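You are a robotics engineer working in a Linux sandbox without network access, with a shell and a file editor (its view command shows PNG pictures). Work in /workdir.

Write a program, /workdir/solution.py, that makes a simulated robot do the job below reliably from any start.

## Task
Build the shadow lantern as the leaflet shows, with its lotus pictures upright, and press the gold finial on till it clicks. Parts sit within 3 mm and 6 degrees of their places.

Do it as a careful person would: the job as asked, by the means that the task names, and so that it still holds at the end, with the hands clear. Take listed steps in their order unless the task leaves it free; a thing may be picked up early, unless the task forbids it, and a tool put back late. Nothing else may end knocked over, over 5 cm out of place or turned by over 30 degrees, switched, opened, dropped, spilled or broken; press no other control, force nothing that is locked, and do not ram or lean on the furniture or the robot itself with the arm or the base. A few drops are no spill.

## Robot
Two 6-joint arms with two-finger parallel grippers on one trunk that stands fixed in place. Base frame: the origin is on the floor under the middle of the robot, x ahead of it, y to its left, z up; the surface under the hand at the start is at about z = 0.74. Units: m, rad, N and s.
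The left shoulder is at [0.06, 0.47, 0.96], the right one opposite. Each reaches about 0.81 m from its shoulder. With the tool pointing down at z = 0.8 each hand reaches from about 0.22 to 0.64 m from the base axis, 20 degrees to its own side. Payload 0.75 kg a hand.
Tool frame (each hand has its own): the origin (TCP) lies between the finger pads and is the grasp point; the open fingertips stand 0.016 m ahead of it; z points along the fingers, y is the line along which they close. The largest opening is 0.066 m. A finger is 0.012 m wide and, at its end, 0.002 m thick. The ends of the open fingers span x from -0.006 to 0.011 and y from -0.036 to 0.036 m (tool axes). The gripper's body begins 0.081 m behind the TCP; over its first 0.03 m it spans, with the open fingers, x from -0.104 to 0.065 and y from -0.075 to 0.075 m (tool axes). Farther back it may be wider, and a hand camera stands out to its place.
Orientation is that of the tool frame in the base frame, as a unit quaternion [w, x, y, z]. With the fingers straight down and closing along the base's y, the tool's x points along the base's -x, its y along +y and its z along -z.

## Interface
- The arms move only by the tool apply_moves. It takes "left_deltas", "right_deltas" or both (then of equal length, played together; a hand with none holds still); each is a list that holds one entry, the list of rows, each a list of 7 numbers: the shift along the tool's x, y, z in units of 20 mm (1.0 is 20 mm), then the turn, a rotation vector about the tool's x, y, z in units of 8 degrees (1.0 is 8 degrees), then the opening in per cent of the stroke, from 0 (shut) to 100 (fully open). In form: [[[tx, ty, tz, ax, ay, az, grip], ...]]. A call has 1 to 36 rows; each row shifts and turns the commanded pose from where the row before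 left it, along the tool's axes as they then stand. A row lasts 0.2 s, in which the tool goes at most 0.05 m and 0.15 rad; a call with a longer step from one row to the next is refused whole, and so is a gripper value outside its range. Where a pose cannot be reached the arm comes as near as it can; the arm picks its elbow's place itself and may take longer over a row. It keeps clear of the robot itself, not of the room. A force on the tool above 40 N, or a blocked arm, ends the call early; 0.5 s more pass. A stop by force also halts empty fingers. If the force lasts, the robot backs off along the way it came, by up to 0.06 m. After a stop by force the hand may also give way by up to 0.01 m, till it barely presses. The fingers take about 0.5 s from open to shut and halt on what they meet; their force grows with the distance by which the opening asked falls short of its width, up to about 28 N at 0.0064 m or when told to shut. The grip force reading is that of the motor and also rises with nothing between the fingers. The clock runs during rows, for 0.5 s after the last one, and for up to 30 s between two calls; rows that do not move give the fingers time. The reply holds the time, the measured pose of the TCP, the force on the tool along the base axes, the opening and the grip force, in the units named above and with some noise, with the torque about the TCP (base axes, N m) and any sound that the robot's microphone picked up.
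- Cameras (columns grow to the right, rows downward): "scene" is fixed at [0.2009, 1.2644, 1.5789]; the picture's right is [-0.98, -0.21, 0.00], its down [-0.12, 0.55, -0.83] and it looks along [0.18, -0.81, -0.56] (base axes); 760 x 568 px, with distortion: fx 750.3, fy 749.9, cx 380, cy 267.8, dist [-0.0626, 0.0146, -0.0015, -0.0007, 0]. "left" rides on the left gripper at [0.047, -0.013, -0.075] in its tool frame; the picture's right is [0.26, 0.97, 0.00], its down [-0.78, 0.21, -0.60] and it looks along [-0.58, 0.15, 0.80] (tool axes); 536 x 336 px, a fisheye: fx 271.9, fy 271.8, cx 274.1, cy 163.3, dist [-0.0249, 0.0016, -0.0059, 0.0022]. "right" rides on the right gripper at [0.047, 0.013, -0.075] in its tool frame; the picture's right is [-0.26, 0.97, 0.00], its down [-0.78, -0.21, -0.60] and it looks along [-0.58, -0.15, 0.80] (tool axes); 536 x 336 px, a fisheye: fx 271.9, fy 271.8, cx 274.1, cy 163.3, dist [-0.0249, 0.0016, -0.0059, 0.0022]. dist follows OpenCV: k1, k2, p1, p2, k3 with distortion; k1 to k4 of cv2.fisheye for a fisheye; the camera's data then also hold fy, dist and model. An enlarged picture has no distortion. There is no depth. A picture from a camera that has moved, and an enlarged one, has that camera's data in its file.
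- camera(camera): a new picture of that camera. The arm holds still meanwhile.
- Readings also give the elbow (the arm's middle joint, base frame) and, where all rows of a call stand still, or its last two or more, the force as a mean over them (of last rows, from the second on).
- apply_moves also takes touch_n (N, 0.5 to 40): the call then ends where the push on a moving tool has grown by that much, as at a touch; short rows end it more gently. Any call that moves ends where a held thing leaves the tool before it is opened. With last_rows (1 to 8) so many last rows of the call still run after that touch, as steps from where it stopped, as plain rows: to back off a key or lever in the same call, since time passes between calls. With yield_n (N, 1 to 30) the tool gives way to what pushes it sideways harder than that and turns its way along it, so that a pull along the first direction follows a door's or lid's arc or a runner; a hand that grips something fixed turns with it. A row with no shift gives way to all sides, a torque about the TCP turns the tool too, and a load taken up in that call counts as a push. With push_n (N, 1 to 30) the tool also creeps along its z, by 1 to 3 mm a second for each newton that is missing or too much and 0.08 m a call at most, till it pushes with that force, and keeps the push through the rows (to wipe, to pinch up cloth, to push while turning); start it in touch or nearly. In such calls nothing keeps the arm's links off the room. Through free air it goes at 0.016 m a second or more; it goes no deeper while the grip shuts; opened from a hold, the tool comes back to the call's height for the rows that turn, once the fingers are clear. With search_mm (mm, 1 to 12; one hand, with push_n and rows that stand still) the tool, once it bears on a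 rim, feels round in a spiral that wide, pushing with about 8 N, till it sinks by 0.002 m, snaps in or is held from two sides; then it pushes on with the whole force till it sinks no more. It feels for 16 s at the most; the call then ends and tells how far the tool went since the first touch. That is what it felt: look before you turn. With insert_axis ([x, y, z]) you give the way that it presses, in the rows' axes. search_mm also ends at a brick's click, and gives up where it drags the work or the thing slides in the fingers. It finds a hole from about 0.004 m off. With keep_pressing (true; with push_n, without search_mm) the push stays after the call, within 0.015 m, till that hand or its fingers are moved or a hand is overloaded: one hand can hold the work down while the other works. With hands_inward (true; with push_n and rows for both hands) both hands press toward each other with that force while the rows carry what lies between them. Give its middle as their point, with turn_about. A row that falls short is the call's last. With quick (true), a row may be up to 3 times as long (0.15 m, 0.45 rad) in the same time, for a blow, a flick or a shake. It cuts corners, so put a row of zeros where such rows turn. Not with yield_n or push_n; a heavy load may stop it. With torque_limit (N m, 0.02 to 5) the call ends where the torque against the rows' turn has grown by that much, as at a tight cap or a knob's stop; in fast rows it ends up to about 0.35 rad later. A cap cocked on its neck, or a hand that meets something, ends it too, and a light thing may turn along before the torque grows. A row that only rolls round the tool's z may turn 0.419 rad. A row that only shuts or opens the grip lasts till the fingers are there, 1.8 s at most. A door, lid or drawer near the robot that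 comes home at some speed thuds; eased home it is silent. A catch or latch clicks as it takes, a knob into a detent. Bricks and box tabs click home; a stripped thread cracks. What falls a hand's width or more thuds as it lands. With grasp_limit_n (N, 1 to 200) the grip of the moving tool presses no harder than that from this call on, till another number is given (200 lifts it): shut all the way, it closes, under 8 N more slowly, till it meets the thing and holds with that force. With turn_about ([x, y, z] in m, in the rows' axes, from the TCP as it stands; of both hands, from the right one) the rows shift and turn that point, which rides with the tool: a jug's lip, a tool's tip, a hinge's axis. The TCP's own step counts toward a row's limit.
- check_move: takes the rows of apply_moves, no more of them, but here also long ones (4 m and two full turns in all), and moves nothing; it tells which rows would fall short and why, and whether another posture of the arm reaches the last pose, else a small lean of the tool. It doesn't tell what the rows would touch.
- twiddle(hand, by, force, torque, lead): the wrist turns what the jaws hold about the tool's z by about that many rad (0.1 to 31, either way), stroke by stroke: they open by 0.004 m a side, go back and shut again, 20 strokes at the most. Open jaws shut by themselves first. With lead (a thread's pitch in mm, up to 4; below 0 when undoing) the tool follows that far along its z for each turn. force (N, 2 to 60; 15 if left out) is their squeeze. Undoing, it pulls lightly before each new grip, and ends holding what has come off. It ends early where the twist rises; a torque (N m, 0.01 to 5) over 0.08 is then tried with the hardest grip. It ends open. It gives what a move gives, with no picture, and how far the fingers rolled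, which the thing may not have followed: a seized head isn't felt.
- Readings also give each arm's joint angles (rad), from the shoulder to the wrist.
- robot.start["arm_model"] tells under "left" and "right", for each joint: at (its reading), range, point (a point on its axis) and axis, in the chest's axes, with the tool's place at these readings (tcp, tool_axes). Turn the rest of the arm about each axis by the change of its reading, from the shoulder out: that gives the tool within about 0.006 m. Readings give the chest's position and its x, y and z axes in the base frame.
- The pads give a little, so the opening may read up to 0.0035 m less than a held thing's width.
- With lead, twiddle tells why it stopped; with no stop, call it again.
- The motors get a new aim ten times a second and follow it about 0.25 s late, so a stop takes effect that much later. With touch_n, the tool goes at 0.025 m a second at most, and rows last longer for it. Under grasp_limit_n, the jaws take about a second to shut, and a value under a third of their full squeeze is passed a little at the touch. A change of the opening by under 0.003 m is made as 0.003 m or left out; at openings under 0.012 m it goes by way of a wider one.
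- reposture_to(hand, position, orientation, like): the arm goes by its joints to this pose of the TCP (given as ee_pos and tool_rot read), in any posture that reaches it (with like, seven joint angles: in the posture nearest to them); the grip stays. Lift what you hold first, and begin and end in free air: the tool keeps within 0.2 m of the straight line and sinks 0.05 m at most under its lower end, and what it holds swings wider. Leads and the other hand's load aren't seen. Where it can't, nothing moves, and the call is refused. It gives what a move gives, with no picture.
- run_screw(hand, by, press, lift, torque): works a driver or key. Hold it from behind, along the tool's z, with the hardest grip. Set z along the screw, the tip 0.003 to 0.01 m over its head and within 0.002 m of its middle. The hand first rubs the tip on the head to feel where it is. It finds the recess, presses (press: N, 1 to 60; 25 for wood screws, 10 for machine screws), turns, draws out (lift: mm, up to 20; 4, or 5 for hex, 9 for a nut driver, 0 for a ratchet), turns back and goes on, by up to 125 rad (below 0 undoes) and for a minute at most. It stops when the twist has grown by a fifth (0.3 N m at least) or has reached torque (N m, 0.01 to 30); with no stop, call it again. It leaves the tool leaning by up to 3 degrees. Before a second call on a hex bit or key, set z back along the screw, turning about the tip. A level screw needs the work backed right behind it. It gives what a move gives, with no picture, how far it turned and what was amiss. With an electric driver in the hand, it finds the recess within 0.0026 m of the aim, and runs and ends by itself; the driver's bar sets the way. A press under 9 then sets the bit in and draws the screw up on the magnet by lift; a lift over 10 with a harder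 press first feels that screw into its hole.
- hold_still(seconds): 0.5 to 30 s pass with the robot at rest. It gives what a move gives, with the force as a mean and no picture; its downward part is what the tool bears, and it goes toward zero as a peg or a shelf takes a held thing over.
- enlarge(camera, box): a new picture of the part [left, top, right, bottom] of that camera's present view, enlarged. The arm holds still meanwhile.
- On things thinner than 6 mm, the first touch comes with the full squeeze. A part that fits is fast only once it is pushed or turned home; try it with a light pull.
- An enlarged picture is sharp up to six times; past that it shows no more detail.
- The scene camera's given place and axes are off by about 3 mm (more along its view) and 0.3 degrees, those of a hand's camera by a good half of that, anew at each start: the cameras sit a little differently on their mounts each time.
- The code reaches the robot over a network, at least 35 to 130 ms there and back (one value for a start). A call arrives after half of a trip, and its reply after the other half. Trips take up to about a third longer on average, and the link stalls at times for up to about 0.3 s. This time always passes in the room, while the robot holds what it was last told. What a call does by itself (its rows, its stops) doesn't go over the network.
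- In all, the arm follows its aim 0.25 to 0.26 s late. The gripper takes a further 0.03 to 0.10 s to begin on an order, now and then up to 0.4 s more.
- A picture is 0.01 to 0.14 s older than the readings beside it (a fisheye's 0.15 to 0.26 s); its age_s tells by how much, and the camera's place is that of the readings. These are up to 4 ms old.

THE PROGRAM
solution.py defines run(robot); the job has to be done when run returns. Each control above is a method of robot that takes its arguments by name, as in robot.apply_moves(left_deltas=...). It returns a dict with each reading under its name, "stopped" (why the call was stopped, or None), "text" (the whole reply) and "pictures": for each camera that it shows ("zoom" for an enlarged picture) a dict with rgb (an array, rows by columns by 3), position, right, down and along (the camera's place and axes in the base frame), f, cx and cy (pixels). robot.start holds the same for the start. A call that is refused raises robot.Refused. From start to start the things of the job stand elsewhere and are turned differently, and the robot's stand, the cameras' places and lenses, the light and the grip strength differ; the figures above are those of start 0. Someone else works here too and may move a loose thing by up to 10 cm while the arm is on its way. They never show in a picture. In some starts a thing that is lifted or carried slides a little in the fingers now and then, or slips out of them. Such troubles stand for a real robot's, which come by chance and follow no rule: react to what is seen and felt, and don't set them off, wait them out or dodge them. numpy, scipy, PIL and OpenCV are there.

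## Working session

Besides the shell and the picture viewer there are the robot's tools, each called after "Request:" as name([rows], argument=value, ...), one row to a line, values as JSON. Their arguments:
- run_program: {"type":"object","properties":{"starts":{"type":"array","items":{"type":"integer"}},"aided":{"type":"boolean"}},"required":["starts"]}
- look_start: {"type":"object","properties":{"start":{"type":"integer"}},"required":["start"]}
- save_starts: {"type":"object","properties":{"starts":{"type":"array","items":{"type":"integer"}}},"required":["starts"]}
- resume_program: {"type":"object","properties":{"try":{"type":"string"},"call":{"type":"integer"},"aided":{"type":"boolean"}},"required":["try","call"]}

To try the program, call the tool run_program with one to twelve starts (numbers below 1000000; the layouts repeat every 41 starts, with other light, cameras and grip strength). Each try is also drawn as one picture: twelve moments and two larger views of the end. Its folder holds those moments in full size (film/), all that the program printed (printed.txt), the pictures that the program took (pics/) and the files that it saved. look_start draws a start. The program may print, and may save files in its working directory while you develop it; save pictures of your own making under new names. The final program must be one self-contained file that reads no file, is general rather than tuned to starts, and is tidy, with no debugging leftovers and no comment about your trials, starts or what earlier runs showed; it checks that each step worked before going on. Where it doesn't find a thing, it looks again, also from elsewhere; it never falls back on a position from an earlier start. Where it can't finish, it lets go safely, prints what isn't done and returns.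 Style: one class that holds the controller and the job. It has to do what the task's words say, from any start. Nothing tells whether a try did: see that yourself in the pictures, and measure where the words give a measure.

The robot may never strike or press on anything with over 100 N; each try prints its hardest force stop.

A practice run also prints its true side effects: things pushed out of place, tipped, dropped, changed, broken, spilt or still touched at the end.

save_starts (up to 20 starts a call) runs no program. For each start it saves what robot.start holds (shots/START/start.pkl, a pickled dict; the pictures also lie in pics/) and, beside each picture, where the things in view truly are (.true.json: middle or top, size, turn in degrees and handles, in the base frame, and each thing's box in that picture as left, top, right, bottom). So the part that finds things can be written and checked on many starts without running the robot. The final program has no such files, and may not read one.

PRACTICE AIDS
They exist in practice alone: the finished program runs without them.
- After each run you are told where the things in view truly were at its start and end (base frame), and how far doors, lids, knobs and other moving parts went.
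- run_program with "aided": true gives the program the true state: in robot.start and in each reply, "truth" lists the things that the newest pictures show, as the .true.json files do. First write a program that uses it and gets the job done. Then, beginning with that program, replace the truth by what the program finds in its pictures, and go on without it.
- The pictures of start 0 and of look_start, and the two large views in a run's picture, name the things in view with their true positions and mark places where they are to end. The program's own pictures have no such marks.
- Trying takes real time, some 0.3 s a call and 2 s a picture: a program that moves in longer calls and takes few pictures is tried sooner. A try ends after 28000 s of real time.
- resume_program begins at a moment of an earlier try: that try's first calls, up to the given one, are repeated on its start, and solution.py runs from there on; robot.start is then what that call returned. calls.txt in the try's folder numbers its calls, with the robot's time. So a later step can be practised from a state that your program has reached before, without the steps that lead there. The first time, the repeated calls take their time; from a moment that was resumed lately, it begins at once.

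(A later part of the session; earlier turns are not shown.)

```bash
cd /workdir; cat src/a_geometry.py
```

```text
"""Builds the shadow lantern with two arms, guided by the two hand cameras.

The arms are first calibrated on pictures of the lantern base and the table is surveyed. Each part is then
found by fitting a model to its edges, picked up, passed on where one grasp cannot do both ends of the trip,
lined up over its seat while the other hand watches, lowered, and checked.
"""
import re
from functools import lru_cache, partial
from itertools import product
from types import SimpleNamespace as Record

import cv2
import numpy as np
from scipy.optimize import least_squares
from scipy.sparse.csgraph import dijkstra
from scipy.spatial import ConvexHull
from scipy.spatial.transform import Rotation

MM = 0.001
DEGREE = np.pi / 180
X, Y, Z = range(3)
RED, WOOD, WHITE, GOLD, DARK = range(5)
TABLE = 0.74
LAYER = TABLE + 0.065
OPEN = 66


# Poses: 4 x 4 matrices, singly or in batches.

def shift(x=0.0, y=0.0, z=0.0):
    x, y, z = np.broadcast_arrays(x, y, z)
    pose = np.tile(np.eye(4), x.shape + (1, 1))
    pose[..., X, 3], pose[..., Y, 3], pose[..., Z, 3] = x, y, z
    return pose


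def turn(axis, angle):
    i, j = (axis + 1) % 3, (axis + 2) % 3
    pose = np.tile(np.eye(4), np.shape(angle) + (1, 1))
    pose[..., i, i] = pose[..., j, j] = np.cos(angle)
    pose[..., j, i] = np.sin(angle)
    pose[..., i, j] = -np.sin(angle)
    return pose


def inverse(pose):
    result = pose.copy()
    result[..., :3, :3] = np.swapaxes(pose[..., :3, :3], -1, -2)
    result[..., :3, 3:] = -result[..., :3, :3] @ pose[..., :3, 3:]
    return result


def apply(pose, points):
    return np.atleast_2d(points) @ np.swapaxes(pose[..., :3, :3], -1, -2) + pose[..., None, :3, 3]


def nudged(pose, change):
    """The pose shifted by change[:3] and turned about its own origin by the rotation vector change[3:]."""
    result = pose.copy()
    result[:3, :3] = Rotation.from_rotvec(change[3:]).as_matrix() @ pose[:3, :3]
    result[:3, 3] += change[:3]
    return result


def difference(pose, other):
    """The change that nudges other onto pose."""
    rotation = Rotation.from_matrix(pose[..., :3, :3] @ np.swapaxes(other[..., :3, :3], -1, -2))
    return np.concatenate([pose[..., :3, 3] - other[..., :3, 3], rotation.as_rotvec()], axis=-1)


def length(vectors):
    return np.linalg.norm(vectors, axis=-1)


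def ramp(values, zero, one):
    return np.clip((values - zero) / (one - zero), 0, 1)


def disc(radius, step):
    """Level shifts on a grid, within a radius."""
    line = np.arange(-round(radius / step), round(radius / step) + 1) * step
    shifts = np.array(list(product(line, line, [0])))
    return shifts[length(shifts) <= radius + 1e-9]


# Shapes: unions of convex solids, given in millimetres.

def block(width, depth, bottom, top, x=0, y=0):
    return np.array(list(product((x - width / 2, x + width / 2), (y - depth / 2, y + depth / 2), (bottom, top))))


def circle(radius, z, x=0, y=0, sides=24):
    angles = (np.arange(sides) + 0.5) * 2 * np.pi / sides
    return np.column_stack([x + radius * np.cos(angles), y + radius * np.sin(angles), np.full(sides, z)])


def lathe(*profile, sides=24):
    return np.vstack([circle(radius, z, sides=sides) for radius, z in profile])


def square(*profile):
    return np.vstack([block(width, width, z, z)[::2] for width, z in profile])


def solid(corners, colour=None, spacing=6):
    """A convex solid with its faces, its edges (matched in pictures if it has a colour) and points on them."""
    corners = np.asarray(corners, float) * MM
    hull = ConvexHull(corners)
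    normals = hull.equations[:, :3]
    edges = np.array([[corners[face[k - 1]], corners[face[k - 2]], normals[i], normals[j], normals[i] + normals[j]]
                      for i, face in enumerate(hull.simplices) for k, j in enumerate(hull.neighbors[i])
                      if j > i and normals[i] @ normals[j] < 1 - 1e-6])
    points = np.vstack([np.linspace(a, b, int(length(b - a) / (spacing * MM)) + 2) for a, b in edges[:, :2]])
    points = points[np.unique(np.round(points / (2 * MM)), axis=0, return_index=True)[1]]
    return bounded(Record(planes=np.unique(hull.equations.round(6), axis=0), edges=edges, points=points,
                          corners=corners[hull.vertices], colour=colour))


def bounded(item):
    item.low, item.high = item.corners.min(0), item.corners.max(0)
    item.centre = (item.low + item.high) / 2
    item.radius = length(item.corners - item.centre).max()
    return item


def rim(points, sunk):
    """The edges round an opening, whose points run anticlockwise as seen from outside. If it shows a sunken patch,
    that patch's border is only drawn where the opening's wall is out of sight."""
    ends = np.array(points) * MM, np.roll(points, 1, axis=0) * MM
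    sides = (ends[0] - ends[1]) / length(ends[0] - ends[1])[:, None]
    normals = np.cross(np.roll(sides, 1, axis=0), sides)
    normals /= length(normals)[:, None]
    inward = np.cross(normals, sides)
    return np.stack([*ends, normals, *((0.4 * normals - inward, -inward) if sunk else (normals, inward))], axis=1)


def model(*solids, holes=(), marks=()):
    """A shape made of solids; holes are the rims of openings in its red faces, marks those of golden patches."""
    groups = [(item.edges, item.colour, False) for item in solids if item.colour is not None]
    groups += [(rim(points, False), RED, True) for points in holes]
    groups += [(rim(points, True), GOLD, True) for points in marks]
    return bounded(Record(solids=solids, corners=np.vstack([item.corners for item in solids]),
                          edges=np.reshape([edge for edges, _, _ in groups for edge in edges], (-1, 5, 3)),
                          colours=np.array([colour for edges, colour, _ in groups for _ in edges], int),
                          rims=np.array([is_rim for edges, _, is_rim in groups for _ in edges], bool)))


def body(name, shape, pose=np.eye(4), parent=None):
    return Record(name=name, shape=shape, pose=pose, parent=parent)


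def world(node, view=None):
    """The pose of a node in the base frame; with a view, as the hands stood when that was taken."""
    if node.parent is not None:
        return world(node.parent, view) @ node.pose
    return view.hands.get(node.name, node.pose) if view else node.pose


def rides_on(node, carrier):
    return node is carrier or (node.parent is not None and rides_on(node.parent, carrier))


def attach(node, parent):
    node.pose = world(node) if parent is None else inverse(world(parent)) @ world(node)
    node.parent = parent


CORNERS = [(55, 55), (55, -55), (-55, -55), (-55, 55)]
BASE = model(solid(block(155.4, 155.4, 0, 7.5), DARK), solid(block(147.8, 147.8, 7.5, 27.3), RED),
             solid(lathe((2, 27.3), (2, 118), sides=4)),
             holes=[circle(15.8, 27.3, x) for x in (-27, 27)] + [circle(11.9, 27.3, *xy, 4) for xy in CORNERS])
LIGHT = model(solid(lathe((14, 0), (15, 1), (15, 32.5), (14, 33.5)), WHITE),
              solid(lathe((2.6, 33.5), (4.3, 38), (0.8, 47), sides=12), GOLD))
DRUM = model(solid(lathe((29, 0), (29, 56)), WHITE), marks=[circle(28.1, 56)])
POST = model(solid(square((13.3, 0), (16, 1.4), (16, 138.6), (13.3, 140)), RED),
             solid(lathe((3.65, 140), (3.65, 149), (1.2, 155), sides=12), WOOD))
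PANEL = model(solid(block(100.5, 3.6, 0, 118.3), WOOD),
              marks=[[(side * x, side * 1.8, z) for x, z in ((43.2, 7), (-43.2, 7), (-43.2, 111.3), (43.2, 111.3))]
                     for side in (-1, 1)])
ROOF = model(solid(block(148, 148, 0, 6), RED), solid(square((92, 6), (26, 30)), RED),
             solid(lathe((11.5, 30), (11.5, 44)), RED),
             solid(lathe((3.6, 44), (3.6, 52), (2.6, 53), sides=12), WOOD),
             holes=[circle(4.8, 6, *xy, 12) for xy in CORNERS])
FINIAL = model(solid(lathe((9, 0), (9, 10.4), sides=20), GOLD),
               solid(lathe((9, 10.4), (11, 15.8), (11, 24), (5.5, 31.4), (1.6, 34), sides=20), GOLD))
LANTERN = model(solid(block(126, 126, 27, 147.5)), solid(block(148, 148, 147.5, 163)),
                solid(square((92, 153.5), (23, 180), (23, 191))))
BOARD = model(solid(block(260, 300, 0, 10), WOOD))
POST_SLOTS = list(product((-90, -30, 30, 90), [105]))
POST_RACK = model(solid(block(215, 34, 10, 26, 0, 105)))
PANEL_SLOTS = list(product((-66, 66), (41, 111)))
PANEL_RACK = model(*[solid(block(80, 25, 10, 26, *xy)) for xy in PANEL_SLOTS])
LEAFLET = model(solid(np.vstack([block(420, 3, 0, 0, 0, -76), block(420, 3, 265, 265, 0, 76)]), WHITE),
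                solid(np.vstack([block(400, 180, 0, 0, 0, 25), block(400, 1, 240, 240, 0, 70)])))
PLATFORM = body("platform", model(solid(block(600, 1250, 600, 835, -130), spacing=3000)))
FURNITURE = [body("table", model(solid(block(2000, 3000, 600, TABLE / MM, 500), spacing=3000))), PLATFORM,
             body("next table", model(solid(block(1000, 600, 600, 1020, 650, -940), spacing=3000))),
             *[body("shoulder", model(solid(block(300, 180, 835, 1000, 0, y), spacing=30))) for y in (-470, 470)]]
UPPER_ARM = model(solid(block(130, 100, 0, 340, 25), spacing=25))
FOREARM = model(solid(block(80, 90, -40, 320), spacing=20))
PALM = [solid(block(64, 152, -108, -70, -6), spacing=8), solid(block(56, 60, -200, -108, -8), spacing=12),
        solid(block(75, 42, -136, -90, -75.5), spacing=10), solid(block(39, 50, -92, -78, 45.5), spacing=10)]


@lru_cache(maxsize=None)
def fingers(narrow, wide):
    """The room that the fingers take at all openings from narrow to wide (whole millimetres)."""
    sections = [(16, 0, 11, 0, 2), (0, -9, 15, 0, 10), (-42, -32, 32, 4, 28), (-70, -26, 26, 6, 28)]
    return model(*[solid([(x, side * y, z) for z, back, front, inner, outer in pair for x in (back, front)
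                          for y in (narrow / 2 + inner, wide / 2 + outer)], spacing=5)
                   for side in (-1, 1) for pair in zip(sections, sections[1:])])


@lru_cache(maxsize=None)
def gripper(narrow, wide):
    return model(*fingers(narrow, wide).solids, *PALM)


# Distances and lines of sight.

def outside(item, points):
    return np.maximum(item.low - points, points - item.high).max(-1)


def distance(item, points, reach):
    """For each row of points, how near it comes to a solid (negative inside), counted up to reach."""
    gaps = np.minimum(outside(item, points), reach)
    near = gaps < reach
    gaps[near] = np.maximum(gaps[near], (points[near] @ item.planes[:, :3].T + item.planes[:, 3]).max(1))
    return np.minimum(gaps.min(1), reach)


def clearance(shape, poses, bodies, reach=0.03):
    """For each pose of a shape, its distance from the nearest of the bodies, counted up to reach."""
    gaps = np.full(len(poses), reach)
    for other in bodies:
        local = inverse(world(other)) @ poses
        close = np.flatnonzero(outside(other.shape, apply(local, shape.centre)[:, 0]) < shape.radius + reach)
        for own in shape.solids if len(close) else ():
            corners = apply(local[close], own.corners)
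            low, high = corners.min(1), corners.max(1)
            for item in other.shape.solids:
                near = close[(np.maximum(item.low - high, low - item.high).max(1) < gaps[close]) & (gaps[close] > 0)]
                if len(near):
                    there = distance(item, apply(local[near], own.points), reach)
                    back = distance(own, apply(inverse(local[near]), item.points), reach)
                    gaps[near] = np.minimum(gaps[near], np.minimum(there, back))
    return gaps


def hidden(eye, points, bodies):
    """Which of the points the bodies hide from the eye."""
    covered = np.zeros(len(points), bool)
    for other in bodies:
        local = inverse(world(other))
        start = apply(local, eye)[0]
        rays = apply(local, points) - start
        squares = (rays * rays).sum(1)

        def passing(item):
            along = np.clip(rays @ (item.centre - start) / squares, 0, 1)
            return np.flatnonzero(~covered & (length(start + rays * along[:, None] - item.centre) < item.radius))

        for item in other.shape.solids if len(passing(other.shape)) else ():
            near = passing(item)
            slopes = rays[near] @ item.planes[:, :3].T
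            steps = -(item.planes @ np.append(start, 1) + 1e-4) / np.where(np.abs(slopes) < 1e-12, 1e-12, slopes)
            covered[near] = (np.where(slopes < 0, steps, 0).max(1, initial=0)
                             < np.where(slopes >= 0, steps, 1).min(1, initial=1))
    return covered


# Kinematics. Joint angles are signed so that both arms share them; the wrist is always bent the same way.

UPPER, CRANK, HAND = 0.3, 0.06, 0.2
CRANK_ANGLE = np.arctan2(CRANK, UPPER)
LOWEST = np.array([-2.2, -1.5, 0.5, -2.95, 0.3, -2.95])
HIGHEST = np.array([2.2, 1.14, 2.6, 2.95, 2.0, 2.95])
HOME = np.array([0, -0.6, 1.85, 0, 1.6, 0])
FRICTION = np.array([6, 11, 8, 3, 3, 6]) * 1e-3
STIFFNESS = np.array([43, 265, 227, 78, 37, 10.4])


def links(arm, joints):
    """The poses of the upper arm, the forearm and the tool."""
    q = np.moveaxis(joints, -1, 0)
    upper = arm.footing @ turn(Z, q[0]) @ turn(Y, q[1])
    fore = upper @ shift(CRANK, 0, UPPER) @ turn(Y, q[2]) @ turn(Z, q[3])
    return upper, fore, fore @ shift(z=UPPER) @ turn(Y, q[4]) @ turn(Z, q[5]) @ shift(z=HAND)


def forward(arm, joints):
    return links(arm, joints)[2]


def solve(arm, tool):
    """The joint angles for a pose of the tool; out of reach, those of the stretched arm."""
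    tool = inverse(arm.footing) @ tool
    x, y, z = np.moveaxis(tool[..., :3, 3] - HAND * tool[..., :3, Z], -1, 0)
    upper = np.hypot(CRANK, UPPER)
    bend = np.arccos(np.clip((x * x + y * y + z * z - upper ** 2 - UPPER ** 2) / (2 * upper * UPPER), -1, 1))
    waist = np.arctan2(y, x)
    lean = np.arctan2(np.hypot(x, y), z) - np.arctan2(UPPER * np.sin(bend), upper + UPPER * np.cos(bend))
    rest = turn(Y, -lean - bend) @ turn(Z, -waist) @ tool
    return np.stack([waist, lean - CRANK_ANGLE, bend + CRANK_ANGLE, np.arctan2(rest[..., Y, Z], rest[..., X, Z]),
                     np.arccos(np.clip(rest[..., Z, Z], -1, 1)), np.arctan2(rest[..., Z, Y], -rest[..., Z, X])], -1)


def strain(joints):
    """How awkward a posture is: infinite beyond the working range, growing towards its ends."""
    room = np.minimum(joints - LOWEST, HIGHEST - joints)
    cost = ramp(room, 0.35, 0) ** 2 @ [1, 1, 2, 1, 2, 1] + 0.15 * np.abs(joints[..., [3, 5]]).sum(-1)
    return np.where(room.min(-1) > 0, cost, np.inf)


def sag(joints):
    """How far the arm's weight turns each joint beyond its aim."""
    angles = joints[1] + CRANK_ANGLE, joints[1] + joints[2], joints[3], joints[4]
    (upper, slope, roll, wrist), (_, level, straight, ahead) = np.sin(angles), np.cos(angles)
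    elbow = 9 * slope + 2.6 * (slope * ahead + level * straight * wrist)
    return 1e-3 * np.array([0, 21 * upper + 0.9 * elbow, elbow, -9 * slope * roll * wrist,
                            4.4 * (level * wrist + slope * straight * ahead), 0])


def yielding(arm, joints, point, forces):
    """For each force, the change of the joints' aims by which a point of the tool pushes with it."""
    places = apply(forward(arm, joints + 1e-4 * np.eye(7, 6, -1)), point)[:, 0]
    return forces @ (places[1:] - places[0]).T / 1e-4 / STIFFNESS


def between(start, end):
    """Closely spaced postures on the straight way from start to end."""
    return np.linspace(start, end, int((np.abs(end - start) * [1, 1, 1, 0.5, 0.5, 0.3]).max() / 0.025) + 2)


def rows_needed(tools):
    """How many rows each step between the poses takes at full speed."""
    steps = difference(tools[1:], tools[:-1])
    return np.maximum(length(steps[:, :3]) / 0.046, length(steps[:, 3:]) / 0.14)


def paced(arm, start, end):
    """One posture a row on the straight way from start to end, starting and stopping gently."""
    postures = between(start, end)
    times = np.append(0, np.cumsum(rows_needed(forward(arm, postures))))
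    progress = np.cumsum([0.4, *np.ones(int(times[-1] * 1.05)), 0.45, 0.15, 0])
    shares = np.interp(progress / progress[-1] * times[-1], times, np.linspace(0, 1, len(times)))
    return start + np.outer(shares, end - start)
```

```bash
cd /workdir; cat src/b_vision.py; cat dev/hooks.py; cat tmp/off.py tmp/ed.py
```

```text
# Vision: models are sought by their outlines and then fitted to the edges in the pictures.

def colour_maps(image):
    """How much each pixel looks like each of the colours; gold turns greenish where it mirrors something blue."""
    hue, saturation, value = np.moveaxis(cv2.cvtColor(image, cv2.COLOR_RGB2HSV), -1, 0)
    hue = (hue + 90) % 360 - 90
    lit = ramp(value, 0.06, 0.14)
    warm = ramp(hue, 16, 26) * ramp(hue, 80, 65) * lit
    greenish = ramp(hue, 55, 70) * ramp(hue, 170, 150) * ramp(saturation, 0.15, 0.3) * lit
    return [ramp(hue, -45, -30) * ramp(hue, 24, 14) * ramp(saturation, 0.18, 0.3) * lit,
            warm * ramp(saturation, 0.12, 0.22),
            ramp(saturation - 0.08 * warm, 0.28, 0.15) * ramp(value, 0.2, 0.35),
            np.maximum(warm * ramp(saturation, 0.38, 0.58), greenish),
            ramp(value, 0.4, 0.25) * ramp(saturation * value, 0.12, 0.07)]


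def white_balance(image):
    """Gains that take the colour cast out of a hand camera's pictures. It is read from the grey fingers, which fill
    much of the lower half and, being dark, show it more strongly than other things."""
    pixels = image[len(image) // 2:].reshape(-1, 3).astype(float)
    dark = pixels[(pixels.min(1) > 12) & (pixels.max(1) < 110)]
    return np.median(dark / dark.mean(1, keepdims=True), axis=0) ** -0.65


def make_view(name, picture, gains, pose, blockers, hands):
    image = cv2.GaussianBlur(np.minimum(picture["rgb"] * gains + 0.5, 255).astype(np.uint8, "C"), (0, 0), 0.7)
    colours = [np.uint8(255 * shares) for shares in colour_maps(np.float32(image) / 255)]
    return Record(name=name, pose=pose, parent=None, image=image, colours=colours, blockers=blockers, hands=hands,
                  focal=picture["f"], centre=np.array([picture["cx"], picture["cy"]]))


def project(view, points):
    """Pixels and depths of points."""
    local = (points - view.pose[:3, 3]) @ view.pose[:3, :3]
    depth = np.maximum(local[..., 2], MM)
    return view.focal * local[..., :2] / depth[..., None] + view.centre, depth


def in_picture(view, pixels):
    return np.all((pixels > 4) & (pixels < np.array(view.image.shape[1::-1]) - 5), axis=-1)


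def read(image, pixels):
    """The values of an image at some pixels, from 0 to 1."""
    return np.float32(cv2.remap(image, np.float32(pixels), None, cv2.INTER_LINEAR, None, cv2.BORDER_REPLICATE)) / 255


def edge_points(view, thing, scene, count=200):
    """Points on the edges of a thing that the view should show, with their outward normals in the picture."""
    shape, pose = thing.shape, world(thing, view)
    itself, others = body(thing.name, shape, pose), [other for other in scene if other is not thing]
    eye = apply(inverse(pose), view.pose[:3, 3])[0]
    rays = eye - shape.edges[:, 0]
    facing = np.einsum("nkj,nj->nk", shape.edges[:, 2:4], rays / length(rays)[:, None])
    contour = ((facing[:, 0] > 0) != (facing[:, 1] > 0)) & ~shape.rims
    sharp = (shape.edges[:, 2] * shape.edges[:, 3]).sum(1) < 0.6
    drawn = np.flatnonzero(contour | ((facing.min(1) > 0.1) & (sharp | shape.rims)))
    ends = project(view, apply(pose, shape.edges[drawn, :2]))[0]
    spans = np.append(0, np.cumsum(np.minimum(length(ends[:, 0] - ends[:, 1]), 1500)))
    step = np.clip(spans[-1] / count, 2.5, 2000 / count)
    places = np.interp(np.arange(step / 2, spans[-1], step), spans, np.arange(len(spans)))
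    index = drawn[places.astype(int)]
    start, end, _, _, outward = np.moveaxis(shape.edges[index], 1, 0)
    local = start + (end - start) * (places % 1)[:, None]
    across = np.cross(local - eye, end - start)
    across *= (np.where((across * outward).sum(1) < 0, -1, 1) / (length(across) + 1e-12))[:, None]
    points = apply(pose, local)
    pixels, depths = project(view, points)
    normals = (across @ pose[:3, :3].T @ view.pose[:3, :3])[:, :2]
    seen = in_picture(view, pixels) & (depths > 0.02)
    expected = (seen & contour[index]).sum()
    seen[seen] = ~hidden(view.pose[:3, 3], points[seen], [itself, *others, *view.blockers])
    beyond = apply(pose, eye + 2 * (local + across * MM - eye))[seen]
    telling = (contour[index[seen]] & ~hidden(view.pose[:3, 3], beyond, [itself])) | shape.rims[index[seen]]
    return Record(view=view, thing=thing, local=local[seen], points=points[seen], pixels=pixels[seen],
                  scale=view.focal / depths[seen], normals=(normals / (length(normals)[:, None] + 1e-12))[seen],
                  colours=shape.colours[index[seen]], rims=shape.rims[index[seen]], telling=telling,
                  expected=expected)


def match(edges, reach):
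    """Finds for each edge point the best edge in the picture within reach (in metres) along its normal."""
    view, normals = edges.view, edges.normals
    edges.reach = int(np.clip(reach * np.median(edges.scale), 3, 40))
    steps = np.arange(-edges.reach - 3, edges.reach + 4.0)
    lines = edges.pixels[:, None] + normals[:, None] * steps[:, None]
    sideways = normals[:, None, ::-1] * [1.5, -1.5]
    profiles = sum(read(view.image, lines + k * sideways) for k in (-1, 0, 1)) / 3
    contrast = length(profiles[:, 4:-2] - profiles[:, 2:-4])
    inside = read(view.image, lines - normals[:, None] * 1.8 * MM * edges.scale[:, None, None])
    gold = edges.colours == GOLD
    own_colour = np.choose(edges.colours[:, None], colour_maps(profiles))[:, 1:-5]
    own_colour = np.maximum(own_colour, colour_maps(inside)[GOLD][:, 1:-5] * (gold & ~edges.rims)[:, None])
    quality = ramp(contrast / (0.15 + profiles[:, 3:-3].max(2)), 0, 0.15) * (0.1 + 0.9 * own_colour)
    brightness, paleness = profiles.sum(2), profiles.min(2) / (profiles.max(2) + 0.01)
    quality[edges.rims & ~gold] *= (brightness[:, 5:-1] < brightness[:, 1:-5])[edges.rims & ~gold]
    quality[edges.rims & gold] *= ramp(paleness[:, 5:-1] - paleness[:, 1:-5], 0.04, 0.12)[edges.rims & gold]
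    peaks = (contrast[:, 1:-1] >= contrast[:, :-2]) & (contrast[:, 1:-1] > contrast[:, 2:])
    scores = quality[:, 1:-1] * peaks * np.exp(-(steps[4:-4] / edges.reach) ** 2)
    rows, best = np.arange(len(scores)), scores.argmax(1) + 1
    before, peak, after = (contrast[rows, best + k] for k in (-1, 0, 1))
    fine = np.clip(0.5 * (before - after) / np.minimum(before - 2 * peak + after, -1e-6), -0.5, 0.5)
    edges.offsets = steps[best + 3] + fine
    edges.weights = quality[rows, best] * (scores.max(1) > 0) * (quality[rows, best] > 0.2)
    return edges


def matches(views, things, scene, reach):
    found = [edge_points(view, thing, scene) for view in views for thing in things]
    return [match(edges, reach) for edges in found if len(edges.points) > 2]


def fit(views, things, free, scene, reaches=(6 * MM, 3 * MM, 1.5 * MM, 0.8 * MM)):
    """Moves the free nodes, given with the spread of their six coordinates, till the things match the views."""
    nodes = [node for node, _ in free]
    starts = np.array([node.pose for node in nodes])
    prior = np.concatenate([spread for _, spread in free]) ** -2.0
    for reach in reaches:
        found = matches(views, things, scene, reach)
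        for round_ in range(5):
            normal = np.diag(prior)
            pull = prior * difference(starts, np.array([node.pose for node in nodes])).ravel()
            for edges in found:
                view, points = edges.view, apply(world(edges.thing, edges.view), edges.local)
                pixels, depths = project(view, points)
                misses = ((edges.pixels - pixels) * edges.normals).sum(1) + edges.offsets
                outward = (edges.normals * (pixels - view.centre)).sum(1)
                slopes = np.column_stack([view.focal * edges.normals, -outward]) / depths[:, None]
                slopes = slopes @ view.pose[:3, :3].T
                jacobian = np.zeros((len(points), len(prior)))
                for k, node in enumerate(nodes):
                    sign = int(rides_on(edges.thing, node)) - int(view is node)
                    if sign:
                        axes = np.eye(3) if node.parent is None else world(node.parent)[:3, :3]
                        levers = np.cross(points - world(node)[:3, 3], slopes)
                        jacobian[:, 6 * k:6 * k + 6] = sign * np.hstack([slopes @ axes, levers @ axes])
                noise = max(0.6, 0.15 * MM * edges.scale.mean(), edges.reach / 3 * 0.7 ** round_)
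                weights = 0.3 * edges.weights / (noise + misses ** 2 / noise) ** 2
                normal = normal + jacobian.T @ (jacobian * weights[:, None])
                pull = pull + jacobian.T @ (weights * misses)
            for node, change in zip(nodes, np.linalg.solve(normal, pull).reshape(-1, 6)):
                node.pose = nudged(node.pose, change)


def agreement(views, things, scene):
    """The share of the things' outlines and rims that the views bear out; no view outweighs the others."""
    counts = np.zeros((len(views), 3))
    for count, view in zip(counts, views):
        for edges in matches([view], things, scene, MM):
            close = np.abs(edges.offsets) < np.maximum(1, 0.4 * MM * edges.scale)
            count += (ramp(edges.weights, 0.2, 0.5) * close)[edges.telling].sum(), edges.telling.sum(), edges.expected
    hits, total, expected = 60 / np.maximum(counts[:, 1], 60) @ counts
    return hits / max(total, 0.3 * expected, 20)


def seek(views, things, scene, poses, shifts, margin):
    """Tries the first thing at all poses and shifts; returns the poses, each at its best shift, best first."""
    moves = shifts if things[0].parent is None else shifts @ world(things[0].parent)[:3, :3].T
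    results = []
    for pose in poses:
        things[0].pose = pose
        contrast, total = np.zeros(len(shifts)), 10
        for view, thing in product(views, things):
            edges = edge_points(view, thing, scene, 80)
            for colour in set(edges.colours[edges.telling]):
                use = edges.telling & (edges.colours == colour)
                pixels = project(view, edges.points[use, None] + moves)[0]
                step = (edges.normals * np.maximum(margin * edges.scale, 2)[:, None])[use, None]
                change = read(view.colours[colour], pixels - step) - read(view.colours[colour], pixels + step)
                contrast += (change * in_picture(view, pixels)).sum(0)
                total += use.sum()
        results.append((contrast.max() / total, shift(*shifts[contrast.argmax()]) @ pose))
    return [pose for _, pose in sorted(results, key=lambda result: -result[0])]


def patches(views, colour, height, size, scene, count):
    """The places above the table where the views agree on a patch of this colour and size that is not yet known."""
    cell = 0.004
    places = np.stack(np.meshgrid(np.arange(0.17, 0.9, cell), np.arange(-0.58, 0.7, cell), TABLE + height), -1)[:, :, 0]
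    votes, voters = np.zeros((2, *places.shape[:2]), np.float32)
    for view in views:
        unknown = np.full(view.image.shape[:2], 255, np.uint8)
        for thing in [*scene, *view.blockers]:
            for item in thing.shape.solids:
                pixels, depths = project(view, apply(world(thing), item.corners))
                if depths.min() > 0.01:
                    cv2.fillConvexPoly(unknown, cv2.convexHull(pixels.round().astype(np.int32)), 0)
        pixels = project(view, places)[0]
        valid = read(cv2.erode(unknown, np.ones((5, 5))), pixels) * in_picture(view, pixels)
        votes += valid * read(view.colours[colour], pixels)
        voters += valid
    cells = round(size / cell) | 1
    shares = votes / (voters + 0.5)
    scores = cv2.blur(shares, (cells, cells)) - 0.7 * cv2.blur(shares, (3 * cells, 3 * cells))
    found = []
    while len(found) < count and scores.max() > 0.12:
        found.append(places[np.unravel_index(scores.argmax(), scores.shape)])
        scores[length(places - found[-1]) < max(size, 0.03)] = 0
    return found
"""Development logging, wrapped round lantern.py without changing it."""
import functools, pickle, time, traceback, os
import numpy as np, cv2
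import lantern as L
from lantern import world
np.set_printoptions(precision=1,suppress=True,linewidth=220)
LOG=open('log.txt' if '/runs/' in os.getcwd() else '/workdir/tmp/log.txt','a',buffering=1); T0=time.time(); DEPTH=[0]; STATE={'calls':0,'views':0,'robot_s':0}
def log(*a): print('%5.0f #%-3d'%(time.time()-T0,STATE['calls'])+' '*DEPTH[0],*a,file=LOG)
def brief(x):
    if isinstance(x,L.Record): return getattr(x,'name','rec')
    if isinstance(x,np.ndarray):
        if x.shape==(4,4): return 'T%s'%np.round(x[:3,3]*1e3,1)
        return str(np.round(x,2).tolist()) if x.size<=6 else 'a%s'%(x.shape,)
    if isinstance(x,(list,tuple)): return '['+','.join(map(brief,x))+']' if len(x)<5 else 'list%d'%len(x)
    if isinstance(x,dict): return 'dict'
    if isinstance(x,float): return '%.3g'%x
    return str(x)[:40]
def wrap(name,after=None,enter=False):
    f=getattr(L.LanternBuilder,name,None)
    if f is None: return
    @functools.wraps(f)
    def g(self,*a,**k):
        t=time.process_time()
        if enter: log('>',name,*map(brief,a))
        DEPTH[0]+=1
        try: r=f(self,*a,**k)
        except Exception as e:
            DEPTH[0]-=1; log('!',name,type(e).__name__,e); raise
        DEPTH[0]-=1
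        extra=after(self,r,*a,**k) if after else ''
        if extra is not None: log(name,*([] if enter else map(brief,a[:2])),'->',brief(r),extra,'cpu %.1f'%(time.process_time()-t) if time.process_time()-t>.5 else '')
        return r
    setattr(L.LanternBuilder,name,g)
SEEN={}
KNOWN=__import__('re').compile(r'(clock|(left|right)_[\w ]+|(left|right) joints allow.*|chest \w+|stops so far): ')
def watch(truth):
    for t in truth:
        if t['name']=='lantern base' or 'board' in t['name'] or 'leaflet' in t['name']:
            c=np.array(t['centre']); p=SEEN.setdefault(t['name'],(c,t['yaw']))
            if np.abs(c-p[0]).max()>.0035 or abs(t['yaw']-p[1])>2.5: log('MOVED',t['name'],(c-p[0])*1e3,t['yaw']-p[1]); SEEN[t['name']]=(c,t['yaw'])
class Spy:
    def __init__(s,robot): s.robot=robot; s.start=robot.start; s.Refused=robot.Refused; s.truth=robot.start.get('truth')
    def __getattr__(s,n):
        def f(**k):
            t=time.time(); r=getattr(s.robot,n)(**k); STATE['calls']+=1; STATE['robot_s']+=time.time()-t
            s.clock=r.get('clock',getattr(s,'clock',0))
            if r.get('truth'): s.truth=r['truth']; watch(r['truth'])
            if n=='enlarge': s.picture=r['pictures']['zoom']; s.box=k['box']
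            odd=[l for l in r['text'].split('\n') if not KNOWN.match(l)]
            if n not in('enlarge','camera') and (odd or r['stopped']): log('TEXT',n,r['stopped'],' | '.join(odd)[:600])
            return r
        return f
def light(t): return (t.name,L.world(t),None if t.parent is None else t.parent.name)
def after_snap(self,v,arm,*a):
    i=STATE['views']; STATE['views']+=1; v.name='v%d'%i; p=self.robot.picture
    os.makedirs('v',exist_ok=True); cv2.imwrite('v/%03d.png'%i,p['rgb'][...,::-1])
    pickle.dump(dict(f=p['f'],cx=p['cx'],cy=p['cy'],pose=v.pose,arm=arm.name,call=STATE['calls'],truth=self.robot.truth,things=[light(t) for t in self.things],
        arms={a.name:dict(joints=a.joints,width=a.width,offsets=a.offsets,mount=a.mount,footing=a.footing) for a in self.arms}),open('v/%03d.pkl'%i,'wb'))
    return 'f %.0f'%p['f']
def after_follow(self,r,arm,path,*a,**k):
    MOVES.append((arm.name,arm.aim,arm.joints-arm.offsets,arm.rising,arm.offsets,np.array(path)[-6:],arm.load and arm.load.name,np.array(self.reply[arm.name+'_contact_force'])))
    e=L.difference(arm.pose,L.forward(arm,arm.wish))*1e3
    return 'dq %s e %s w %.1f F %s'%((arm.joints-arm.wish)*1e3*(2*arm.rising-1),e[:3],arm.width*1e3,np.array(self.reply[arm.name+'_contact_force']))+' '+''.join('-+'[i] for i in arm.rising)
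MOVES=[]
def after_adjust(self,r,s):
    pickle.dump((s,[a.given.mount for a in self.arms],self.base.pose,self.robot.start.get('truth')),open('sight.pkl','wb'))
    return 'base %s yaw %.1f '%(self.base.pose[:3,3]*1e3,np.degrees(np.arctan2(*self.base.pose[[1,0],0])))+' '.join('%s %s %s'%(a.offsets*1e3,L.difference(a.mount,a.given.mount)*1e3,L.difference(a.footing,a.given.footing)*1e3) for a in self.arms)
def after_calibrate(self,r):
    b=[t for t in self.robot.truth or [] if t['name']=='lantern base']
    save(self)
    return 'TRUE %s'%[(t['centre'],t['yaw']) for t in b]
wrap('enlarge',after_snap); wrap('follow',after_follow); wrap('adjust',after_adjust); wrap('calibrate',after_calibrate,True)
wrap('synchronise',lambda s,r,a:'aim-read %s'%((a.aim-a.joints+a.offsets)*1e3))
wrap('route',lambda s,r,*a,**k:None if r and len(r)==1 else '')
for n in('vantage','locate'): wrap(n)
wrap('overview',lambda s,r:'',True)
def pose_text(T): return '%s ax%s'%(np.round(T[:3,3]*1e3,1),np.round(np.degrees(T[:2,2]),1))
def true_text(self,part):
    c=L.middle(part); ts=[t for t in self.robot.truth or [] if part.name[:-2] in t['name'] and 'board' not in t['name']]
    if not ts: return ''
    t=min(ts,key=lambda t:L.length(t['centre']-c)); return 'mine-true %s tilt %d'%((c-t['centre'])*1e3,t['tilt'])
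def seated_text(self,part):
    T=self.robot.truth or []; b=[t for t in T if t['name']=='lantern base']; c=L.middle(part); ts=[t for t in T if part.name[:-2] in t['name'] and 'board' not in t['name']]
    if not b or not ts: return ''
    t=min(ts,key=lambda t:L.length(t['centre']-c)); return 'TRUEREL%s'%((np.array(t['centre'])-[*b[0]['centre'][:2],.74])@L.turn(2,np.radians(b[0]['yaw']))[:3,:3]*1e3)
def overlay(v,things,scene):
    im=v.image[...,::-1].copy()
    for e in L.matches([v],things,scene,L.MM):
        ok=(e.weights>.3)&(np.abs(e.offsets)<np.maximum(1,.4*L.MM*e.scale))
        for p,o,t in zip(e.pixels,ok,e.telling): cv2.circle(im,tuple(np.round(p*8).astype(int).tolist()),8,((0,255,0) if o else (255,0,255)) if t else ((255,255,0) if o else (128,0,128)),-1,cv2.LINE_AA,3)
    return im
_agree=L.agreement
def agreement(views,things,scene):
    r=_agree(views,things,scene); who=__import__('sys')._getframe(1).f_code.co_name
    if who not in('locate','find_board'): log(' agree',things[0].name,'%.2f'%r,[v.name for v in views])
    if who!='find_board':
        os.makedirs('o',exist_ok=True); key=(views[-1].name,things[0].name,who)
        if r>BEST.get(key,-1):
            BEST[key]=r; cv2.imwrite('o/%s_%s_%s.jpg'%(views[-1].name,things[0].name.replace(' ',''),who),np.hstack([overlay(v,things,scene) for v in views[:4]]))
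    return r
BEST={}; L.agreement=agreement
def way_text(s,w,*a): return 'cost %.1f %s %s tool z %s'%(w.cost,w.arm.name,'hand' if w.seat is None else w.seat.name,np.round(w.tool[:3,2],2).tolist())
wrap('plan',way_text)
wrap('examine',lambda s,r,part,*a:pose_text(world(part))+' '+true_text(s,part))
wrap('relocate',lambda s,r,t:pose_text(t.pose)+' yaw %.1f'%np.degrees(np.arctan2(*t.pose[[1,0],0]))); wrap('gather_sightings')
wrap('find_board',lambda s,r,v,k,*a:str([(t.name,pose_text(t.pose)) for t in s.things if t.name==k+' board'])); wrap('find_leaflet',lambda s,r,*a:s.things[-1].name+pose_text(s.things[-1].pose)); wrap('still_there'); wrap('lower'); wrap('will_be_hemmed_in'); wrap('is_screened'); wrap('pick_options',lambda s,r,*a:'%d holds %s'%(len(r.holds),r.costs.min((1,2))) if r.costs.min()>2 or len(r.holds)>100 else None)
wrap('grip',lambda s,r,arm,part:'w %.1f '%(arm.width*1e3)+pose_text(part.pose))
wrap('release',lambda s,r,arm:'w %.1f '%(arm.width*1e3))
def after_sight(s,r,arm,seat,*a):
    t='inhand '+pose_text(arm.load.pose)
    if seat: t+=' rel '+pose_text(L.inverse(L.world(seat))@L.world(arm.load))+' base '+pose_text(s.base.pose)[:20]+' yaw %.2f'%np.degrees(np.arctan2(*s.base.pose[[1,0],0]))
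    return t+' '+true_text(s,arm.load)
wrap('sight_load',after_sight)
wrap('wiggle',lambda s,r,arm:'push %.1f'%arm.push); wrap('settle',lambda s,r,arm,tool,tol,point=np.zeros(3),*a:'miss %s'%((L.apply(arm.pose,point)-L.apply(tool,point)).mean(0)*1e3))
wrap('check_seat',lambda s,r,part,seat:'%s %s'%(seated_text(s,part),true_text(s,part)))
for n in('pick','place','hand_over','press','recover','draw_board','put_aside','search'): wrap(n,lambda *a:None,True)
wrap('take_stock',lambda s,r:save(s) or '',True); wrap('install',lambda s,r,seat:save(s) or '',True)
wrap('inspect_posts',lambda *a:'',True)
_start=int(os.getcwd().split('start')[-1].split('_')[0]) if '/runs/' in os.getcwd() else 0
DROPS={2:['tea light 1','post 2'],3:['drum 1','finial 1'],4:['roof 1','post 4'],5:['panel 2'],6:['roof 1']}.get(_start//41,[])
_follow=L.LanternBuilder.follow
def follow(self,arm,path,*a,**k):
    if arm.load and arm.load.name in DROPS and len(path)>6 and __import__('sys')._getframe(1).f_code.co_name=='travel':
        DROPS.remove(arm.load.name); n=np.random.default_rng(_start+len(DROPS)).integers(1,len(path))
        if _start//41==6: n=max(1,int(len(path)*(0.12+0.07*(_start%12))))
        _follow(self,arm,path[:n],0); log('DROP',arm.load.name,n,len(path),L.middle(arm.load)*1e3)
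        self.robot.apply_moves(**{arm.name+'_deltas':[[[0]*6+[100]]*4+[[0]*6+[0]]*4]}); path=path[n:n+1]
    return _follow(self,arm,path,*a,**k)
L.LanternBuilder.follow=follow
_print=print
L.print=lambda *a:(log('PRINT',*a),_print(*a))
def run(robot,job=None):
    import glob
    spy=Spy(robot); clock=robot.start['clock']; go=job or L.LanternBuilder.run
    if clock>0:
        f=min(sorted(glob.glob('/workdir/runs/*_start%s/ck/*_*.pkl'%os.getcwd().split('start')[-1]))[::-1],key=lambda f:abs(float(f.split('_')[-1][:-4])-clock)); log('clock',clock); b=restore(f,spy); log('resumed',f); go=job or resumed
    else: b=L.LanternBuilder(spy)
    try: go(b)
    except Exception: log(traceback.format_exc()); print(traceback.format_exc()[-300:])
    pickle.dump(MOVES,open('moves.pkl','wb'))
    log('END',STATE,'cpu %.0f'%time.process_time(),'rss',__import__('resource').getrusage(0).ru_maxrss//1000)
def resumed(b):
    if any(p not in b.things and p.pose is None for p in b.parts): b.take_stock()
    b.build()
    b.withdraw()

# checkpoints
def shared():
    m={}
    for k,v in vars(L).items():
        if isinstance(v,L.Record): m[k]=v
        elif isinstance(v,list) and v and isinstance(v[0],L.Record): m.update({'%s/%d'%(k,i):x for i,x in enumerate(v)})
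        elif k=='KINDS': m.update({'K/'+n:x for n,x in v.items()})
    return m
def save(b,label=''):
    ids={id(v):k for k,v in shared().items()}
    class P(pickle.Pickler):
        def persistent_id(s,o): return ids.get(id(o))
    os.makedirs('ck',exist_ok=True)
    d={k:v for k,v in vars(b).items() if k not in('robot','reply')}; d['reply']={k:v for k,v in b.reply.items() if k!='pictures'}
    P(open('ck/%d_%.1f.pkl'%(STATE['calls'],b.robot.clock),'wb')).dump((d,dict(STATE),b.robot.truth)); log('CHECKPOINT',label)
def restore(f,robot):
    m=shared()
    class U(pickle.Unpickler):
        def persistent_load(s,k): return m[k]
    d,st,tr=U(open(f,'rb')).load(); b=L.LanternBuilder.__new__(L.LanternBuilder); b.__dict__.update(d); b.robot=robot
    b.attempts=[]; b.reply=robot.start; b.note(robot.start)
    for a in b.arms: b.synchronise(a)
    STATE.update(st); robot.truth=tr
    return b
import sys,glob,pickle,time; sys.path.insert(0,'/workdir/dev')
from lantern import *
import lantern as L
np.set_printoptions(precision=1,suppress=True,linewidth=220)
ST=pickle.load(open('/workdir/shots/0/start.pkl','rb'))
WB=[1]
def load(d,i,b):
    m=pickle.load(open('%s/v/%03d.pkl'%(d,i),'rb')); rgb=cv2.imread('%s/v/%03d.png'%(d,i))[...,::-1]
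    for a in b.arms:
        a.__dict__.update(m['arms'][a.name]); a.pose=forward(a,a.joints); a.wish=a.joints
    arm=b.arms[m['arm']=='right']; arm.gains=white_balance(cv2.imread('%s/pics/000_%s.png'%(d,arm.name))[...,::-1])**WB[0]
    b.robot=Record(enlarge=lambda **k:{'pictures':{'zoom':dict(m,rgb=rgb)}})
    v=b.enlarge(arm,0,0,1); v.pose=m['pose']; v.name='v%d'%i; v.meta=m; return v
def builder(): return LanternBuilder(Record(start=ST))
def truth(d):
    t=pickle.load(open(d+'/sight.pkl','rb')); b=[x for x in t[3] if x['name']=='lantern base'][0]
    Bt=shift(*b['centre'][:2],TABLE)@turn(Z,np.radians(b['yaw'])); M=t[2]@inverse(Bt)
    if M[0,0]<0: M=t[2]@turn(Z,np.pi)@inverse(Bt)
    out=[dict(x,at=apply(M,np.array(x['centre']))[0]) for x in t[3]]
    return t[2],out
def overlay(v,things,scene,reach=MM,scale=1):
    im=cv2.resize(v.image[...,::-1].copy(),None,fx=scale,fy=scale,interpolation=cv2.INTER_CUBIC)
    for e in matches([v],things,scene,reach):
        ok=(e.weights>.3)&(np.abs(e.offsets)<np.maximum(1,.4*MM*e.scale))
        for p,o,t in zip(e.pixels,ok,e.telling): cv2.circle(im,tuple(np.round(((p+.5)*scale-.5)*8).astype(int).tolist()),8,((0,255,0) if o else (255,0,255)) if t else ((255,255,0) if o else (128,0,128)),-1,cv2.LINE_AA,3)
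    return im
def grid(ims,cols,out='/workdir/tmp/m.png',size=None):
    if size: ims=[cv2.resize(i,(size,size),interpolation=cv2.INTER_AREA) for i in ims]
    ims=ims+[ims[0]*0]*(-len(ims)%cols); cv2.imwrite(out,np.vstack([np.hstack(ims[i:i+cols]) for i in range(0,len(ims),cols)]))

SHAPES={'base':BASE,'leaflet':LEAFLET,'post board':BOARD,'panel board':BOARD,'post rack':POST_RACK,'panel rack':PANEL_RACK}
def scene_of(b,v):
    """rebuilds b.things as they were at view v"""
    P={p.name:p for p in b.parts}; P['base']=b.base; b.things=[]
    for n,T,par in v.meta['things']:
        t=P.get(n) or body(n,SHAPES[n]); t.pose=T; t.parent=None; b.things.append(t)
    P.update({t.name:t for t in b.things}); P.update({a.name:a for a in b.arms})
    for n,T,par in v.meta['things']:
        if par: attach(P[n],P[par])
    return P
def true_of(v,part):
    ts=[t for t in v.meta['truth'] or [] if part.name[:-2] in t['name'] and 'board' not in t['name']]
    return min(ts,key=lambda t:length(t['centre']-middle(part))) if ts else None
def sub(f,a,b,n=1):
    import glob
    f=glob.glob('/workdir/src/%s_*.py'%f)[0] if len(f)==1 else '/workdir/'+f
    s=open(f).read(); assert s.count(a)==n,(f,a,s.count(a)); open(f,'w').write(s.replace(a,b))
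def cut(f,a,b,new):
    import glob
    f=glob.glob('/workdir/src/%s_*.py'%f)[0] if len(f)==1 else '/workdir/'+f
    s=open(f).read(); assert s.count(a)==1,(f,a,s.count(a)); i=s.index(a); j=len(s) if b is None else s.index(b,i+1); open(f,'w').write(s[:i]+new+s[j:])
def add(f,new):
    import glob
    open(glob.glob('/workdir/src/%s_*.py'%f)[0],'a').write(new)
```

```bash
cd /workdir; ls runs/052_start831/pics | wc -l; ls runs/052_start831/pics | grep png | sed -n '70,130p' | tr '\n' ' '; cat tmp/mont.py; sed -n 275,345p runs/052_start831/calls.txt | cut -c1-150
```

```text
548
1116_zoom.png 1117_zoom.png 112_zoom.png 1135_zoom.png 1137_zoom.png 1138_zoom.png 1152_zoom.png 1155_zoom.png 1156_zoom.png 116_zoom.png 118_zoom.png 122_zoom.png 124_zoom.png 129_zoom.png 146_zoom.png 147_zoom.png 151_zoom.png 152_zoom.png 159_zoom.png 161_zoom.png 166_zoom.png 177_zoom.png 178_zoom.png 183_zoom.png 184_zoom.png 191_zoom.png 193_zoom.png 198_zoom.png 211_zoom.png 213_zoom.png 214_zoom.png 224_zoom.png 225_zoom.png 229_zoom.png 230_zoom.png 234_zoom.png 236_zoom.png 238_zoom.png 243_zoom.png 245_zoom.png 249_zoom.png 260_zoom.png 261_zoom.png 265_zoom.png 266_zoom.png 273_zoom.png 275_zoom.png 280_zoom.png 292_zoom.png 294_zoom.png 295_zoom.png 304_zoom.png 305_zoom.png 309_zoom.png 310_zoom.png 313_zoom.png 316_zoom.png 319_zoom.png 339_zoom.png 341_zoom.png 343_zoom.png import sys, cv2, numpy as np
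def mont(files, out, cols=2, scale=1.0):
    ims=[cv2.imread(f) for f in files]
    ims=[cv2.resize(i,None,fx=scale,fy=scale,interpolation=cv2.INTER_AREA if scale<1 else cv2.INTER_CUBIC) for i in ims]
    h=max(i.shape[0] for i in ims); w=max(i.shape[1] for i in ims)
    rows=(len(ims)+cols-1)//cols
    M=np.zeros((rows*h,cols*w,3),np.uint8)
    for k,i in enumerate(ims):
        M[k//cols*h:k//cols*h+i.shape[0],k%cols*w:k%cols*w+i.shape[1]]=i
    cv2.imwrite(out,M)
if __name__=='__main__':
    mont(sys.argv[4:],sys.argv[1],int(sys.argv[2]),float(sys.argv[3]))
275 584.0 s apply_moves
276 584.0 s enlarge
277 588.0 s apply_moves
278 589.8 s apply_moves
279 589.9 s enlarge
280 592.3 s apply_moves
281 593.7 s apply_moves
282 596.0 s apply_moves
283 597.6 s apply_moves
284 598.5 s apply_moves
285 600.1 s apply_moves
286 601.5 s apply_moves
287 605.1 s apply_moves
288 605.9 s reposture_to
289 607.1 s apply_moves
290 607.9 s reposture_to
291 609.0 s apply_moves
292 610.0 s apply_moves
293 611.1 s apply_moves
294 612.1 s apply_moves
295 613.1 s apply_moves
296 614.4 s apply_moves
297 616.6 s apply_moves
298 616.7 s enlarge
299 623.3 s apply_moves
300 623.4 s enlarge
301 627.3 s apply_moves
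302 627.4 s enlarge
303 633.8 s apply_moves
304 633.9 s enlarge
305 637.1 s apply_moves
306 637.2 s enlarge
307 639.7 s apply_moves
308 639.7 s enlarge
309 645.4 s apply_moves
310 645.5 s enlarge
311 650.9 s apply_moves
312 655.5 s apply_moves
313 657.0 s apply_moves
314 658.8 s apply_moves
315 658.8 s enlarge
316 661.3 s apply_moves
317 663.6 s apply_moves
318 665.4 s apply_moves
319 667.8 s apply_moves
320 669.5 s apply_moves
321 670.5 s apply_moves
322 672.0 s apply_moves
323 673.6 s apply_moves
324 677.0 s apply_moves
325 678.0 s apply_moves
326 682.1 s apply_moves
327 682.1 s enlarge
328 687.6 s apply_moves
329 687.7 s enlarge
330 687.8 s enlarge
331 691.1 s apply_moves
332 693.4 s apply_moves
333 695.0 s apply_moves
334 696.5 s apply_moves
335 697.9 s apply_moves
336 701.1 s apply_moves
337 702.6 s apply_moves
338 704.7 s apply_moves
339 704.8 s enlarge
340 714.0 s apply_moves
341 714.7 s apply_moves
342 714.8 s enlarge
343 714.8 s enlarge
344 717.0 s apply_moves
345 719.1 s apply_moves
```

```bash
cd /workdir/runs/052_start831/pics; python3 /workdir/tmp/mont.py /workdir/tmp/m.png 4 0.6 266_zoom.png 309_zoom.png 339_zoom.png 341_zoom.png 343_zoom.png $(ls *_zoom.png | sort -n | awk -F_ '$1>343 && $1<400' | head -7); ls *_zoom.png | sort -n | awk -F_ '$1>343 && $1<400' | head -7; python3 -c "
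import cv2; print(cv2.imread('339_zoom.png').shape)"
```

```text
345_zoom.png
347_zoom.png
349_zoom.png
351_zoom.png
357_zoom.png
369_zoom.png
372_zoom.png
(536, 536, 3)
```

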